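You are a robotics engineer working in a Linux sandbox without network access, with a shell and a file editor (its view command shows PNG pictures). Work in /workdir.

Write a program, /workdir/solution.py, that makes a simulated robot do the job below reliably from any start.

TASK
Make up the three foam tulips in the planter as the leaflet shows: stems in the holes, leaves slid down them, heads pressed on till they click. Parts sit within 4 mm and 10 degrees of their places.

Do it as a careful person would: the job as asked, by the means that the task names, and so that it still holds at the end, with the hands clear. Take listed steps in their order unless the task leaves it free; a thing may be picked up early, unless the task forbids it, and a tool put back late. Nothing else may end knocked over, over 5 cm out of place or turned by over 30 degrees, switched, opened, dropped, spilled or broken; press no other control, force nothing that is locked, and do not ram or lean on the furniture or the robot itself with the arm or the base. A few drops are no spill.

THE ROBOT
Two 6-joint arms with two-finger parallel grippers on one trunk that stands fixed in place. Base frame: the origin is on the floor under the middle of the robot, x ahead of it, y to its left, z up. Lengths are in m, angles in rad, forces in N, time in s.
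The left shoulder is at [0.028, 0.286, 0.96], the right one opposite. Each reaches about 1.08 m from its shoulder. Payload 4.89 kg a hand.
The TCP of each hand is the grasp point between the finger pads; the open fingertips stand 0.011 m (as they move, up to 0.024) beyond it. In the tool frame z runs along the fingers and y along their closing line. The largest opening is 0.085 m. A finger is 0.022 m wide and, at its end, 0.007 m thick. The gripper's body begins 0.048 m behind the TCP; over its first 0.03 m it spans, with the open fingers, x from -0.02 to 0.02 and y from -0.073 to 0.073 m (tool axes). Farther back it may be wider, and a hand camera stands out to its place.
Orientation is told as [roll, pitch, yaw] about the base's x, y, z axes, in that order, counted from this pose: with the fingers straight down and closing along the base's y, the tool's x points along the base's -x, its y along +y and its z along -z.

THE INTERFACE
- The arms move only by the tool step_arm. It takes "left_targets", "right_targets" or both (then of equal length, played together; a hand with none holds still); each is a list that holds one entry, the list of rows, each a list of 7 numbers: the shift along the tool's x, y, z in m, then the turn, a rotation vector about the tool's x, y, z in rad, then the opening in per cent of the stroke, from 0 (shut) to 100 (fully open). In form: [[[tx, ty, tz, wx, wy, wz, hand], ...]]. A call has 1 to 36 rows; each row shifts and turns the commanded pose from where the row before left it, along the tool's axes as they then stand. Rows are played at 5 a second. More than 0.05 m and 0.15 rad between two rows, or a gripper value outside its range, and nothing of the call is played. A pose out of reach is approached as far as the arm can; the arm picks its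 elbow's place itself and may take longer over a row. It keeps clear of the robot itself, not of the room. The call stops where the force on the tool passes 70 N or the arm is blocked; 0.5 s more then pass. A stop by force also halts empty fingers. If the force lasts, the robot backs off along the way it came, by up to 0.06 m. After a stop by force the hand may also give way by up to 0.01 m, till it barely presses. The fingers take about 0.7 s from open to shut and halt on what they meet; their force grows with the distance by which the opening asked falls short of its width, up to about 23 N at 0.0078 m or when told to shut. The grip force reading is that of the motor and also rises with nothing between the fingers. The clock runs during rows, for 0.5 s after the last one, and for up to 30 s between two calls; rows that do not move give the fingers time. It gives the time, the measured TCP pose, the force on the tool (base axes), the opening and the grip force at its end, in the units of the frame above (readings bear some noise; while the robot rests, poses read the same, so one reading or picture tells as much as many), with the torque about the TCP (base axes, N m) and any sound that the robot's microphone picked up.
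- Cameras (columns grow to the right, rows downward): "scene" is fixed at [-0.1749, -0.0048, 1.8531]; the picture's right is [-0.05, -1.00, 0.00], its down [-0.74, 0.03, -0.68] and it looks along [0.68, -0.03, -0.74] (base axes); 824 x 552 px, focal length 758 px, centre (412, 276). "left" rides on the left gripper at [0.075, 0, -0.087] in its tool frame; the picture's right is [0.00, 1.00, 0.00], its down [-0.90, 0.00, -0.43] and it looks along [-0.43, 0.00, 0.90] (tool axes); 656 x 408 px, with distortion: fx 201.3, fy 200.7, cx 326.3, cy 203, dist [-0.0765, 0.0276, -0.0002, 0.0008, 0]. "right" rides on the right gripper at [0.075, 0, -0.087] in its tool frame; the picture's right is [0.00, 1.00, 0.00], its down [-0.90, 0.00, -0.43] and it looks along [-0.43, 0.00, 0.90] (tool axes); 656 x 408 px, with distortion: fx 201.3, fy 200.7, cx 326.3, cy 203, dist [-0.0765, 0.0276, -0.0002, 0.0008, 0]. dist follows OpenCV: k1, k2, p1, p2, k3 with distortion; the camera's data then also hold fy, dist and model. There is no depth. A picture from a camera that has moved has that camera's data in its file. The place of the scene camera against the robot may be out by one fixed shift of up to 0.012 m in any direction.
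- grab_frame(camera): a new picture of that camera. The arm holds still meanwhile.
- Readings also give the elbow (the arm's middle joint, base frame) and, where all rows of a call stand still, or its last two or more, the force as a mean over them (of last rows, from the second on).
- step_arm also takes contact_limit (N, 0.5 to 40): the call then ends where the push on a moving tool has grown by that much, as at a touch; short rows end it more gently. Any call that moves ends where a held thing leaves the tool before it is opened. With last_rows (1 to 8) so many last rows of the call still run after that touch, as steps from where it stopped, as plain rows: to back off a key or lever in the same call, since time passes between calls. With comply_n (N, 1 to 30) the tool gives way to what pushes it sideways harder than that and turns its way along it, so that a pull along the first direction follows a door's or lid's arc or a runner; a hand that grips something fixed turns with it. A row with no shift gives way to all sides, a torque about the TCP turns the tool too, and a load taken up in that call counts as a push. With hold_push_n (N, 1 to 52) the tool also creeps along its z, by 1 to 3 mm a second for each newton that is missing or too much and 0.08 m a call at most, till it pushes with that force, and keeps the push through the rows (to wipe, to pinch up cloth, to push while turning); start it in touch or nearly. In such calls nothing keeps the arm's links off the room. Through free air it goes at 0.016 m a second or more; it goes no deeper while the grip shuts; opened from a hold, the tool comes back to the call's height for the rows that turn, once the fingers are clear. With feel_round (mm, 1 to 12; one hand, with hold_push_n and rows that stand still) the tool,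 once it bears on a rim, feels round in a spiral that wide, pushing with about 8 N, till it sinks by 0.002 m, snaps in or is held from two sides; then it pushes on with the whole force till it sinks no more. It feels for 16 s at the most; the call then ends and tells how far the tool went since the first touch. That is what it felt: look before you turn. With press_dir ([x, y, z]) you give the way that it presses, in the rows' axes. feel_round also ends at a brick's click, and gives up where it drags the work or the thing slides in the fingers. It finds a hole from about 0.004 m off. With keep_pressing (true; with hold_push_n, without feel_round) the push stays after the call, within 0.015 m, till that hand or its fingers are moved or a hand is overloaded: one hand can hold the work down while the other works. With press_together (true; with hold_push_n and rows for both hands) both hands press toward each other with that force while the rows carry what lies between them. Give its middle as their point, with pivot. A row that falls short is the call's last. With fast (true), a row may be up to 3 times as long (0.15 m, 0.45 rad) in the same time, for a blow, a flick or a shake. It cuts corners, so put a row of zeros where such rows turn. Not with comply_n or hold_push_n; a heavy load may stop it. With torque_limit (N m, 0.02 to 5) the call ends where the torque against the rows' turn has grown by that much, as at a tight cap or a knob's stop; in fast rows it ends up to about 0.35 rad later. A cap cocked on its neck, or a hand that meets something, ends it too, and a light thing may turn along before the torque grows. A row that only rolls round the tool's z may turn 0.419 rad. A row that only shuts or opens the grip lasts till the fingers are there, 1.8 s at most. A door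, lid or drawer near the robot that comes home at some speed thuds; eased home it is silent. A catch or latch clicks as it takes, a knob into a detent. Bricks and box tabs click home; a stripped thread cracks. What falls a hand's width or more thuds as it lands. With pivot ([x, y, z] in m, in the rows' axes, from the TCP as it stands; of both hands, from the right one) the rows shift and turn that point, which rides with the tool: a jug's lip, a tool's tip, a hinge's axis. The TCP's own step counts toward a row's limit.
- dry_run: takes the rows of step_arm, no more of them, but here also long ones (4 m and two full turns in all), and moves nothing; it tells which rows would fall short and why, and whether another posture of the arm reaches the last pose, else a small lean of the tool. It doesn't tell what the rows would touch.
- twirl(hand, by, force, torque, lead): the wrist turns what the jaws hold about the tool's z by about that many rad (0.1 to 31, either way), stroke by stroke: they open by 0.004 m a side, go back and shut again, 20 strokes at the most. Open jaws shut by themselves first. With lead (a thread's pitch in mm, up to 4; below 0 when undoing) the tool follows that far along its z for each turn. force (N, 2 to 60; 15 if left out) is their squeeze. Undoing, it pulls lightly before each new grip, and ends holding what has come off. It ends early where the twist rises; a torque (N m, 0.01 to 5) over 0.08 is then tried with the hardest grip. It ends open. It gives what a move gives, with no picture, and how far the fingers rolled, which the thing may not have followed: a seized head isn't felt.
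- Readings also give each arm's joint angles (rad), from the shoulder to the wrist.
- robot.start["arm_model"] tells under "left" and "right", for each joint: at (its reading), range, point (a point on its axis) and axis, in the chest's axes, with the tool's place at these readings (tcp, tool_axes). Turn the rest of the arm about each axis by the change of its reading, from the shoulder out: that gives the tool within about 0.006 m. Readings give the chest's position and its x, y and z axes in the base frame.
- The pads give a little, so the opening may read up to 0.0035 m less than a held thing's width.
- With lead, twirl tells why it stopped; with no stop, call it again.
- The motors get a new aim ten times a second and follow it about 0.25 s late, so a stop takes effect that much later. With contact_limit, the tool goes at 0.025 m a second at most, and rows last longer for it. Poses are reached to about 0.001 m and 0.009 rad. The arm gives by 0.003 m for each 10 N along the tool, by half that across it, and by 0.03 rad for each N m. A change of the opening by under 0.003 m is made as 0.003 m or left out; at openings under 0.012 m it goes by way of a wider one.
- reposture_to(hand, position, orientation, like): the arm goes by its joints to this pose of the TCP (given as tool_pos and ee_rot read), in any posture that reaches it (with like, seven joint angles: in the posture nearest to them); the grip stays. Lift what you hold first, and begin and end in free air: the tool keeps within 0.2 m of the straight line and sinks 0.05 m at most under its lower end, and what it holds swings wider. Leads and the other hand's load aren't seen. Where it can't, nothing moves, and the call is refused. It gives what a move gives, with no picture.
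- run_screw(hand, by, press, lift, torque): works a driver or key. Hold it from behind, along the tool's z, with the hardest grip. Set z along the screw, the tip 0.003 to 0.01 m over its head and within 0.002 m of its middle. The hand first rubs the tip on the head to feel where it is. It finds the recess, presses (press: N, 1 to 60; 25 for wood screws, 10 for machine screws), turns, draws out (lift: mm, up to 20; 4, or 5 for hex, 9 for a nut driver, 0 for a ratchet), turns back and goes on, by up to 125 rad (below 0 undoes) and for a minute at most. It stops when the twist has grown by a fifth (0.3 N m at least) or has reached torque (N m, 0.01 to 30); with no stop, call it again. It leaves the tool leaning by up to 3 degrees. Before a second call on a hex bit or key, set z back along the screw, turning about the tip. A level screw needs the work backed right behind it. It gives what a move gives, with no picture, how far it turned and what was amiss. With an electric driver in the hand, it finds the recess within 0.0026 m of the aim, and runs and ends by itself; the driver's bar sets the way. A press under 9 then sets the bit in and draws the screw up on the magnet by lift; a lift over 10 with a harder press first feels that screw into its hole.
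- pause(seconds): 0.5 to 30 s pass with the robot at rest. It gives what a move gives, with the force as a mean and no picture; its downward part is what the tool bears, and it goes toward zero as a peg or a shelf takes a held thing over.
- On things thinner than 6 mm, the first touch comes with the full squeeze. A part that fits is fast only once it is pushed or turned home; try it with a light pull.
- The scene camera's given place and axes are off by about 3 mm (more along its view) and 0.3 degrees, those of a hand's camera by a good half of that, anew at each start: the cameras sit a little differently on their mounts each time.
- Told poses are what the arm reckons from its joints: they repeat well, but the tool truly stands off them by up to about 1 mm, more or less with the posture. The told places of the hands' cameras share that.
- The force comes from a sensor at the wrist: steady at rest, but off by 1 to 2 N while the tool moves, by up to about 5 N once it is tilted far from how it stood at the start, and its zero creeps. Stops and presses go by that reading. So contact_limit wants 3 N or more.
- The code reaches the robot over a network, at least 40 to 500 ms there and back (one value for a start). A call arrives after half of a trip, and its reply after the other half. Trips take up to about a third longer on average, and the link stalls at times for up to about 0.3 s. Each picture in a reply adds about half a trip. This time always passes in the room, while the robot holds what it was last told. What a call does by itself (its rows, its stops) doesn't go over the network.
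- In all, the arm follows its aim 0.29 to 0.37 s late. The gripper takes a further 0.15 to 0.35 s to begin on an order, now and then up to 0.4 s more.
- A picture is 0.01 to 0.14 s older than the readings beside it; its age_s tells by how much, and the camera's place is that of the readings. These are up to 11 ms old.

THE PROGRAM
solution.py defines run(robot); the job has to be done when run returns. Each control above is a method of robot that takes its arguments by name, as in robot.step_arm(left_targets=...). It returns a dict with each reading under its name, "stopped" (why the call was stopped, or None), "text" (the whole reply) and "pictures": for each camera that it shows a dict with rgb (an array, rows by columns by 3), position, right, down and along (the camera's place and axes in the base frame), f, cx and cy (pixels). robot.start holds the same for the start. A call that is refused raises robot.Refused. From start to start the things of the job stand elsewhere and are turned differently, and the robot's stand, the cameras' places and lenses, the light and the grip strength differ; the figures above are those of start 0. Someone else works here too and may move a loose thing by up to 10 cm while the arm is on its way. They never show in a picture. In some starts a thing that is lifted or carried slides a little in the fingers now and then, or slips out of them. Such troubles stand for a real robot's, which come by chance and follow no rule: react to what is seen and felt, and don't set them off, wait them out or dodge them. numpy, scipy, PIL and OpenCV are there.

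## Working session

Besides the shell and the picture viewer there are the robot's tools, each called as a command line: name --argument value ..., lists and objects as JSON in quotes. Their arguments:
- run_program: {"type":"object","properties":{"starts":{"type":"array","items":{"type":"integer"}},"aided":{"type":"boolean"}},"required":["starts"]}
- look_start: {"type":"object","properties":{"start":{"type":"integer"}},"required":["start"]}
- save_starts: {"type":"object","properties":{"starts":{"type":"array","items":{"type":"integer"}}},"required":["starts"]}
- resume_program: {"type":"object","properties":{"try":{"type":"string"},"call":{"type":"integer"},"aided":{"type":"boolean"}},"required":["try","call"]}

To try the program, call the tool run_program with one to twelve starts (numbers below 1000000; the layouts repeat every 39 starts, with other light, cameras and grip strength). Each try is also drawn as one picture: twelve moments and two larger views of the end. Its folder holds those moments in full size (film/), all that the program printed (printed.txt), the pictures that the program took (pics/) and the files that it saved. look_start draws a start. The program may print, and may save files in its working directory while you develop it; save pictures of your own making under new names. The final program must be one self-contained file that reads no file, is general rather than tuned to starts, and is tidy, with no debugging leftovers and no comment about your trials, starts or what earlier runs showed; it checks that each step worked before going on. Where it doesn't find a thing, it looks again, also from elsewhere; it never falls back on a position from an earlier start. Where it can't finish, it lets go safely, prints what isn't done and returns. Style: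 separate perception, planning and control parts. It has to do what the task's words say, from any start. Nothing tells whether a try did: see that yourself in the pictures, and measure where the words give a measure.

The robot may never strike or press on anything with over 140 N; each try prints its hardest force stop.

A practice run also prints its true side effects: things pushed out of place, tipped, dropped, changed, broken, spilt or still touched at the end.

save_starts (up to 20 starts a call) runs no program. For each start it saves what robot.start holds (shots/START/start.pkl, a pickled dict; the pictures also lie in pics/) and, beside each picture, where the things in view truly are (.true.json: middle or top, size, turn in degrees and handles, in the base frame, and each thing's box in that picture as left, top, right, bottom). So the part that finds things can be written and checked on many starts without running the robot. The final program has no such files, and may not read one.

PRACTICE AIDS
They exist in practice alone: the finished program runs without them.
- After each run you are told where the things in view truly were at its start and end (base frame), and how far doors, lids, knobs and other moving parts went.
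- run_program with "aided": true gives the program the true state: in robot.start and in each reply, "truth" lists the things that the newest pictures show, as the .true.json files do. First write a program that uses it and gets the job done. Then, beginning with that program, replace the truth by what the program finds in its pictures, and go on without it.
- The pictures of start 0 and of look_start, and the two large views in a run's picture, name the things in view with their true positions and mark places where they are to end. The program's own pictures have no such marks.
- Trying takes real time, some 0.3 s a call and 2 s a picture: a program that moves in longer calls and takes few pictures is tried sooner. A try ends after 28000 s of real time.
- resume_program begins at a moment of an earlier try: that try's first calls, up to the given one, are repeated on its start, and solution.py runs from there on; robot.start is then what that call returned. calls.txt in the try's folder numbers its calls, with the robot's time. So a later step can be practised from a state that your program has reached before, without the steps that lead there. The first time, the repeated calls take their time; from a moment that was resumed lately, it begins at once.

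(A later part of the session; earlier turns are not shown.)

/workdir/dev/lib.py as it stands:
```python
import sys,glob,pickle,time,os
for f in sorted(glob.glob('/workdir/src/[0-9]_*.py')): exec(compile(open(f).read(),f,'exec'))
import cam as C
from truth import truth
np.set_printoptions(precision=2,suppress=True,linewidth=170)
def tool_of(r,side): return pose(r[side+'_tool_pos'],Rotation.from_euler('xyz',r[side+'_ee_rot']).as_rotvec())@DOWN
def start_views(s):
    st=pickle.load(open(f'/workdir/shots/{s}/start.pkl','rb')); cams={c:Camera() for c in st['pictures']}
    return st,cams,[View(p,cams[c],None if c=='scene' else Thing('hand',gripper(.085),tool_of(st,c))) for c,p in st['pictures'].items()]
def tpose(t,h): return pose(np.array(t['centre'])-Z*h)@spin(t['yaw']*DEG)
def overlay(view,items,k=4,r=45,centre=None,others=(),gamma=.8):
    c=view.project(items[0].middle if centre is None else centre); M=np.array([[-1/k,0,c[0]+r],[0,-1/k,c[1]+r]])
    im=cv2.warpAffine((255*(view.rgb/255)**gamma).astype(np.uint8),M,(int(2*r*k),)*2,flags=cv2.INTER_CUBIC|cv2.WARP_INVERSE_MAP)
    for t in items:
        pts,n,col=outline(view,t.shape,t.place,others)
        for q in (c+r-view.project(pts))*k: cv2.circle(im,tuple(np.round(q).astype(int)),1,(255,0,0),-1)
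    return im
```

```bash
cd /workdir; cat solution.py; cat dev/t16.py dev/t14.py dev/truth.py; sed -n 1,80p dev/cam.py; ls runs/009_start41 runs/009_start41/* | head -60; cat runs/009_start41/printed.txt | head -30
```

```text
import numpy as np, cv2, pickle, time
from scipy.spatial.transform import Rotation as Rot
R0=np.diag([-1.,1,-1])
def rz(a): return Rot.from_rotvec([0,0,a]).as_matrix()
def ry(a): return Rot.from_rotvec([0,a,0]).as_matrix()
def rx(a): return Rot.from_rotvec([a,0,0]).as_matrix()
def ori(yaw,pitch=0,roll=0): return rz(yaw)@ry(pitch)@rx(roll)@R0
class Arm:
    def __init__(s,robot,side):
        s.robot=robot; s.side=side; s.grip=100; s.take(robot.start); s.sync()
    def take(s,r):
        s.r=r
        s.p=np.array(r[s.side+'_tool_pos']); s.R=Rot.from_euler('xyz',r[s.side+'_ee_rot']).as_matrix()@R0
        s.gap=r[s.side+'_finger_gap']; s.F=np.array(r[s.side+'_wrist_force'])
    def sync(s): s.cp=s.p.copy(); s.cR=s.R.copy()
    def rows(s,p,R,step,turn,p0,R0_,grip):
        rv=Rot.from_matrix(R0_.T@R).as_rotvec()
        n=int(max(1,np.ceil(np.linalg.norm(p-p0)/step),np.ceil(np.linalg.norm(rv)/turn)))
        out=[];Rc=R0_
        for i in range(n):
            out.append([*map(float,Rc.T@(p-p0)/n),*map(float,rv/n),float(grip)])
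            Rc=Rc@Rot.from_rotvec(rv/n).as_matrix()
        return out
    def play(s,rows,**kw):
        for i in range(0,len(rows),36):
            r=s.robot.step_arm(**{s.side+'_targets':[rows[i:i+36]]},**kw); s.take(r)
            if r['stopped']: break
        return r
    def move(s,p,R=None,step=.04,turn=.14,hold=0,**kw):
        p=np.array(p,float); R=s.cR if R is None else R
        rows=s.rows(p,R,step,turn,s.cp,s.cR,s.grip)+[[0]*6+[s.grip]]*hold
        r=s.play(rows,**kw)
        s.cp=p;s.cR=R
        if r['stopped']: s.sync()
        print('move',np.round(p,4),'err',np.round((s.p-p)*1e3,1),np.round(np.degrees(Rot.from_matrix(s.R@R.T).as_rotvec()),2),'F',s.F,'gap',s.gap,'t',r['clock'],r['stopped'],list(r.get('pictures',{})))
        return r
    def hand(s,gap):
        s.grip=float(np.clip(gap/.085*100,0,100)); r=s.play([[0]*6+[s.grip]]*2)
        print('hand',gap,s.gap,r[s.side+'_grip_force'],r['clock'],r['stopped']); return r
    def shot(s,name=None):
        r=s.robot.grab_frame(camera=s.side)
        if name: pickle.dump(r,open(name+'.pkl','wb'))
        return r
    def lookpose(s,target,dist,yaw,pitch=0):
        R=ori(yaw,pitch); along=R@np.array([-.43,0,.903])
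        return np.array(target)-along*dist-R@np.array([.075,0,-.087]),R
class Kin:
    def __init__(s,start,side):
        m=start['arm_model'][side]; C=np.array(start['chest axes']).T; o=np.array(start['chest position'])
        k=[i for i,a in enumerate(m['axis']) if np.linalg.norm(a)>.5]; s.k=k
        s.q0=np.array(m['at'])[k]; s.lim=np.array(m['range'])[k]
        s.pt=np.array(m['point'])[k]@C.T+o; s.ax=np.array(m['axis'])[k]@C.T; s.ax/=np.linalg.norm(s.ax,axis=1)[:,None]
        s.tcp=C@m['tcp']+o; s.R=C@np.array(m['tool_axes']).T
    def fk(s,q):
        n=len(q); R=np.tile(np.eye(3),(n,1,1)); t=np.zeros((n,3)); P=[];A=[]
        for j in range(6):
            P.append(R@s.pt[j]+t); A.append(R@s.ax[j])
            Rj=Rot.from_rotvec(s.ax[j]*(q[:,j]-s.q0[j])[:,None]).as_matrix()
            t=t+np.einsum('nij,nj->ni',R,s.pt[j]-Rj@s.pt[j]); R=R@Rj
        return R@s.tcp+t,R@s.R,np.stack(P,1),np.stack(A,1)
    def ik(s,p,R,q,it=30):
        q=q.copy()
        for i in range(it):
            x,X,P,A=s.fk(q)
            e=np.hstack([p-x,.3*Rot.from_matrix(R@X.transpose(0,2,1)).as_rotvec()])
            J=np.concatenate([np.cross(A,x[:,None]-P),.3*A],2)
            d=np.linalg.solve(J@J.transpose(0,2,1)+4e-4*np.eye(6),J@e[...,None])[...,0]
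            d*=np.minimum(1,.5/np.abs(d).max(1,keepdims=True).clip(1e-9))
            q=np.clip(q+d,s.lim[:,0]+[.05,.05,.25,.05,.05,.05],s.lim[:,1]-.05)
        return q,np.linalg.norm(e,axis=1)
def slerp(p0,R0_,p1,R1,n):
    t=np.linspace(0,1,n+1)[1:,None]; rv=Rot.from_matrix(R0_.T@R1).as_rotvec()
    return p0+(p1-p0)*t,R0_@Rot.from_rotvec(rv*t).as_matrix()
def reach(A,p,R):
    q=np.array(A.r[A.side+'_joint angles'])[A.kin.k][None]
    for a,b in zip(*slerp(A.cp,A.cR,np.array(p,float),R,6)):
        q,e=A.kin.ik(a[None],b[None],q,8)
        if e[0]>.002: return False
    return True
class Rec:
    def __init__(s,robot): s.robot=robot; s.L=[]
    def shot(s,A,tag,cam=None):
        r=s.robot.grab_frame(camera=cam or A.side); p=dict(r['pictures'][cam or A.side])
        p['png']=cv2.imencode('.png',p.pop('rgb'))[1]; p.update(tag=tag,truth=r.get('truth'),tp=A.p,tR=A.R,gap=A.gap,side=cam or A.side)
        s.L.append(p); return r
    def save(s): pickle.dump(dict(start={k:v for k,v in s.robot.start.items() if k!='pictures'},pics=s.L),open('rec.pkl','wb'))
def things(r,n): return [t for t in r['truth'] if t['name']==n]
def near(r,n,p):
    T=things(r,n)
    return min(T,key=lambda t:np.linalg.norm(np.array(t['centre'][:2])-p[:2])) if T else None
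Z=np.array([0,0,1.])
def run(robot):
    L=Arm(robot,'left'); A=Arm(robot,'right'); rec=Rec(robot)
    for a in (L,A): a.kin=Kin(robot.start,a.side)
    s=robot.start
    for c,p in s['pictures'].items():
        p=dict(p); p['png']=cv2.imencode('.png',p.pop('rgb'))[1]; p.update(tag='start',side=c,truth=None); rec.L.append(p)
    P=things(s,'tulip planter')[0]; pc=np.array(P['centre'])*[1,1,0]+Z*.776
    lf=things(s,'leaflet')[0]; y=np.radians(lf['yaw']); u=np.array([np.cos(y),np.sin(y),0]); n=np.array([-np.sin(y),np.cos(y),0])
    o=np.array(lf['centre'])*[1,1,0]-n*.0965
    def go(a,p,R,tag=None):
        ok=reach(a,p,R); print(tag,ok)
        if ok:
            a.sync(); a.move(p,R,hold=1)
            if tag: rec.shot(a,tag)
        return ok
    def cam_at(c,R): return c-R@[.075,0,-.087]
    W,H=(A,L) if pc[1]<.1 else (L,A)
    if W is A:
        go(L,[.3,.3,1.1] if pc[1]>-.4 else [.4,.2,1.1],L.cR)
    else: go(A,[.5,-.2,1.1],A.cR)
    R=ori(y+np.pi/2,-.2)
    for du,dn in ((.25,-.17),(.05,-.17),(-.17,-.17),(-.38,-.12)):
        go(W,cam_at(o+u*du+n*dn+Z*1.08,R),R,'survey')
    go(W,pc*[1,1,0]-n*.05+Z*1.0,ori(y+np.pi/2))
    for yaw,pitch,d in [(y+np.pi/2,0,.21),(y+np.pi*.95,0,.22),(y+np.pi/2,-.4,.22),(y,0,.22)]:
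        go(W,*W.lookpose(pc,d,yaw,pitch),'cal')
    if abs(pc[0]-.688)<.002:
        for k in range(3):
            r=robot.pause(seconds=.5); W.take(r); print('pause',W.p,r[W.side+'_joint angles'],r[W.side+'_ee_rot'],rec.shot(W,'x')['pictures'][W.side]['position'])
        for d in (.0003,)*6+(-.0003,)*6:
            W.move(W.cp+[d,0,0],hold=1); print('small',W.p,rec.shot(W,'x')['pictures'][W.side]['position'])
    rec.save()
from t14 import *
for s in sys.argv[1:]:
    r,cams,V,T=recviews('../runs/009_start'+s); t0=time.time()
    p,sc=find_planter(V[:3],[.6,0],1.); learn_cast(V,origin(p),.2); tb,ts=find_table(V[:7],p); lf=find_leaflet(V[:7],tb)
    V=[v for v in V if v.tag!='start']; lf=Thing('leaflet',LEAFLET,lf); table=Thing('table',TABLE,tb)
    p,q=fit_planter(V,p,[lf]); M=hole_marks(V,p,[lf]); p,e=calibrate(V,p,M); cam=V[0].camera
    tp=[t for t in T if t['name']=='tulip planter'][0]
    if abs(wrap(heading(p)-tp['yaw']*DEG))>1: p=p@spin(np.pi)
    #print(s,'marks',len(M),'res %.2f'%e,origin(cam.seat)*1e3,turn_of(cam.seat)/DEG,'planter',(origin(p)+Z*.029-tp['centre'])*1e3,'%.1f'%wrap(heading(p)/DEG-tp['yaw']),'print',print_on_side(V,p,[lf]),print_on_side(V,p@spin(np.pi),[lf]),'%.1fs'%(time.time()-t0))
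    #print('   soilfit',[(np.round(origin(inv(p)@a)[:2]*1e3,1).tolist(),round(float(b),2)) for a,b in [fit_planter([v],p,[lf]) for v in V]])
    known=[Thing('planter',PLANTER,p),lf]
    allowed=lambda P:(np.abs(apply(inv(tb),P)[:,:2])<np.array(TABLE_SIZE)/2).all(1)
    out=[]; known+=find_holders(V,tb,known)
    for n in ('yellow','pink','white','leaf','stem'):
        F=find_parts(n,V,known,table,allowed,1 if n in HEADS else 3); known+=F
        for f in F:
            pl=f.place; m=origin(pl@rise({'stem':.07,'leaf':.0375}.get(n,.03))); t=min(T,key=lambda t:norm(np.subtract(t['centre'],m)))
            out.append('%s %.2f/%.2f e%.1f z%.1f t%d/%d'%(n[0],*f.rating,norm((m-t['centre'])[:2])*1e3,(m-t['centre'])[2]*1e3,tilt(pl)/DEG,t['tilt'])+(' y%d'%wrap(heading(pl)/DEG-t['yaw'],180) if n=='leaf' and t['tilt']<20 else ''))
    print(s,len(out),' | '.join(out),'%.1fs'%(time.time()-t0))
from lib import *
H={'tulip stem':.07,'tulip leaf sleeve':.0375,'tulip head':.03}
def recviews(d):
    r=C.loadrec(d); cams={c:Camera() for c in('scene','left','right')}; V=[]; T=[]
    for p in r['pics']:
        hand=None
        if p['side']!='scene':
            if 'tp' in p: t=pose(p['tp']); t[:3,:3]=p['tR']
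            else: t=tool_of(r['start'],p['side'])
            hand=Thing('hand',gripper(p.get('gap',.085)),t)
        v=View(p,cams[p['side']],hand); v.tag=p['tag']; v.side=p['side']; V.append(v)
        for t in p['truth'] or []:
            if not any(u['name']==t['name'] and norm(np.subtract(u['centre'],t['centre']))<.01 for u in T): T.append(t)
    return r,cams,V,T
if __name__=='__main__':
  for s in sys.argv[1:]:
    r,cams,V,T=recviews('../runs/009_start'+s); t0=time.time()
    p,sc=find_planter(V[:3],[.6,0],1.); learn_cast(V,origin(p),.2); tb,ts=find_table(V[:7],p); lf=find_leaflet(V[:7],tb)
    V=[v for v in V if v.tag!='start']
    p,q=fit(SOIL,p,V,[.01,.01,0.0001,1e-4,1e-4,.1])
    known=[Thing('planter',PLANTER,p),Thing('leaflet',LEAFLET,lf)]
    print(s,'planter q %.2f'%q,[ (np.round((origin(p)-t['centre'])[:2]*1e3,1),round(wrap(heading(p)/DEG-t['yaw'],180),1)) for t in T if t['name']=='tulip planter'],'%.1fs'%(time.time()-t0))
    for h in find_holders(V,tb,known):
        t=min(T,key=lambda t:norm(np.subtract(t['centre'],h.middle))); print('  ',h.name,t['name'],np.round((h.middle-t['centre'])[:2]*1e3),round(wrap(heading(h.place)/DEG-t['yaw']-90,180)),end='')
    print()
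    allowed=lambda P:(np.abs(apply(inv(tb),P)[:,:2])<np.array(TABLE_SIZE)/2).all(1)
    for n in PARTS:
        t0=time.time(); F=find_parts(n,V,known,allowed,3); out=[]
        for sc,q,pl in F[:5]:
            m=origin(pl@rise({'stem':.07,'leaf':.0375}.get(n,.03))); t=min(T,key=lambda t:norm(np.subtract(t['centre'],m)))
            out.append('%.2f/%.2f %s e%.0f t%d/%d'%(sc,q,t['name'][6:10],norm(m-t['centre'])*1e3,tilt(pl)/DEG,t['tilt'])+(' y%d'%wrap(heading(pl)/DEG-t['yaw'],180) if n=='leaf' and t['tilt']<20 else ''))
        print('  ',n,'%.1fs'%(time.time()-t0),' | '.join(out))
import json,numpy as np
def truth(s):
    T=[]
    for c in ('scene','left','right'):
        for t in json.load(open(f'/workdir/shots/{s}/pics/000_{c}.true.json'))['things']:
            if not any(u['name']==t['name'] and u['centre']==t['centre'] for u in T): T.append(t)
    return T
if __name__=='__main__':
  keys=set()
  for s in range(40):
    T=truth(s)
    for t in T: keys|=set(t)
    g=lambda n:[t for t in T if t['name']==n]
    f=lambda t:'(%.2f %.2f %.3f y%d t%d)'%(*t['centre'],t['yaw'],t['tilt'])
    print(s,len(T),'P',*map(f,g('tulip planter')),'LF',*map(f,g('leaflet')),'R',*map(f,g('stem rack')))
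    print('    L',*map(f,g('tulip leaf sleeve')),'H',*map(f,g('tulip head')))
  print(keys, {(t['name'],tuple(t['size'])) for s in range(40) for t in truth(s)})
import numpy as np,cv2,pickle
def proj(p,P):
    P=np.asarray(P,float); d=P-p['position']
    x=d@p['right'];y=d@p['down'];z=d@p['along']; x=x/z;y=y/z
    if 'dist' in p:
        k1,k2,p1,p2,k3=p['dist']; r=x*x+y*y; k=1+k1*r+k2*r*r+k3*r**3
        x,y=x*k+2*p1*x*y+p2*(r+2*x*x), y*k+p1*(r+2*y*y)+2*p2*x*y
    return np.stack([p['f']*x+p['cx'],p.get('fy',p['f'])*y+p['cy']],-1)
def load(f,c=None):
    r=pickle.load(open(f,'rb')); return r['pictures'][c] if c else list(r['pictures'].values())[0]
def warp(p,o,u,v,w,h,res):
    g=np.asarray(o)+(np.arange(w)-w/2)[None,:,None]*res*np.asarray(u)+(np.arange(h)-h/2)[:,None,None]*res*np.asarray(v)
    m=proj(p,g).astype(np.float32)
    return cv2.remap(p['rgb'],m[...,0],m[...,1],cv2.INTER_CUBIC)
def save(n,im): cv2.imwrite('/workdir/view/'+n+'.png',im[:,:,::-1])
def ray(p,uv):
    uv=np.asarray(uv,float); x=(uv[...,0]-p['cx'])/p['f']; y=(uv[...,1]-p['cy'])/p.get('fy',p['f'])
    if 'dist' in p:
        k1,k2,p1,p2,k3=p['dist']; x0,y0=x,y
        for i in range(30):
            r=x*x+y*y; k=1+k1*r+k2*r*r+k3*r**3
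    return x[...,None]*p['right']+y[...,None]*p['down']+p['along']
def onz(p,uv,z):
    d=ray(p,uv); return p['position']+d*((z-p['position'][2])/d[...,2])[...,None]
def loadrec(d):
    r=pickle.load(open(d+'/rec.pkl','rb'))
    for p in r['pics']: p['rgb']=cv2.imdecode(p['png'],1)
    return r
def grid(ims,n):
    ims=list(ims)
    while len(ims)%n: ims.append(ims[0]*0)
    return np.vstack([np.hstack(ims[i:i+n]) for i in range(0,len(ims),n)])
def crop(p,P,r,k):
    c=proj(p,P); M=np.array([[-1/k,0,c[0]+r],[0,-1/k,c[1]+r]])
    return cv2.warpAffine(p['rgb'],M,(int(2*r*k),)*2,flags=cv2.INTER_CUBIC|cv2.WARP_INVERSE_MAP)
from scipy.spatial.transform import Rotation as Rot
def fix(p,x):
    q=dict(p); R=p['tR']; dR=R@Rot.from_rotvec(x[3:6]).as_matrix()@R.T
    q['position']=p['position']+R@x[:3]
    for k in('right','down','along'): q[k]=dR@p[k]
    return q
def samp(im,uv):
    from scipy.ndimage import map_coordinates
    return map_coordinates(im,[uv[...,1],uv[...,0]],order=1,mode='nearest')
runs/009_start41/calls.txt
runs/009_start41/film.png
runs/009_start41/printed.txt
runs/009_start41/rec.pkl
runs/009_start41/solution.py

runs/009_start41:
calls.txt
film
film.png
pics
printed.txt
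rec.pkl
solution.py

runs/009_start41/film:
00_0s.png
01_6s.png
02_6s.png
03_12s.png
04_12s.png
05_19s.png
06_19s.png
07_24s.png
08_24s.png
09_32s.png
10_32s.png
11_33s.png

runs/009_start41/pics:
000_left.json
000_left.png
000_right.json
000_right.png
000_scene.json
000_scene.png
004_right.json
004_right.png
006_right.json
006_right.png
009_right.json
009_right.png
011_right.json
011_right.png
015_right.json
015_right.png
018_right.json
018_right.png
020_right.json
020_right.png
023_right.json
023_right.png
None True
move [0.3 0.3 1.1] err [ 0.6 -1.1  0.1] [-0.11 -0.11 -0.  ] F [ 0.3 -0.2  0.2] gap 0.0851 t 2.9 None []
survey True
move [ 0.9123 -0.3379  1.0096] err [-0.1 -0.5 -0.4] [ 0.28  0.19 -0.16] F [-0.7  0.   0. ] gap 0.0851 t 6.2 None []
survey True
move [ 0.7733 -0.194   1.0096] err [-0.   0.  -0.6] [-0.16 -0.08  0.26] F [-0.3 -0.1  0.1] gap 0.0851 t 9.3 None []
survey True
move [ 0.6205 -0.0358  1.0096] err [-0.6  0.7 -0.8] [-0.16 -0.24 -0.17] F [-0.4  0.4  0.5] gap 0.0851 t 12.2 None []
survey True
move [0.5106 0.15   1.0096] err [-0.4 -0.1  0.6] [ 0.04 -0.04  0.23] F [-0.7 -0.3 -0.3] gap 0.0851 t 15.0 None []
None True
move [ 0.669  -0.2137  1.    ] err [-0.5 -0.1 -0.5] [ 0.09  0.32 -0.17] F [0.  0.2 0. ] gap 0.0851 t 18.6 None []
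cal True
move [ 0.694  -0.1896  0.8786] err [ 0.4  0.3 -0.2] [ 0.16 -0.   -0.11] F [-0.1 -0.4 -0.2] gap 0.0851 t 20.6 None []
cal True
move [ 0.7162 -0.1951  0.8877] err [ 0.3 -0.3 -0.5] [ 0.02 -0.13  0.31] F [-0.3 -0.6 -0.4] gap 0.0851 t 24.5 None []
cal True
move [ 0.6607 -0.2217  0.8712] err [-0.  -0.2  0.7] [-0.2   0.13 -0.13] F [-0.7  0.1  0.5] gap 0.0851 t 28.3 None []
cal True
move [ 0.6914 -0.1649  0.8877] err [-0.2  0.7 -0.7] [-0.32  0.09 -0.12] F [-0.2 -0.9 -0.3] gap 0.0851 t 32.3 None []
```

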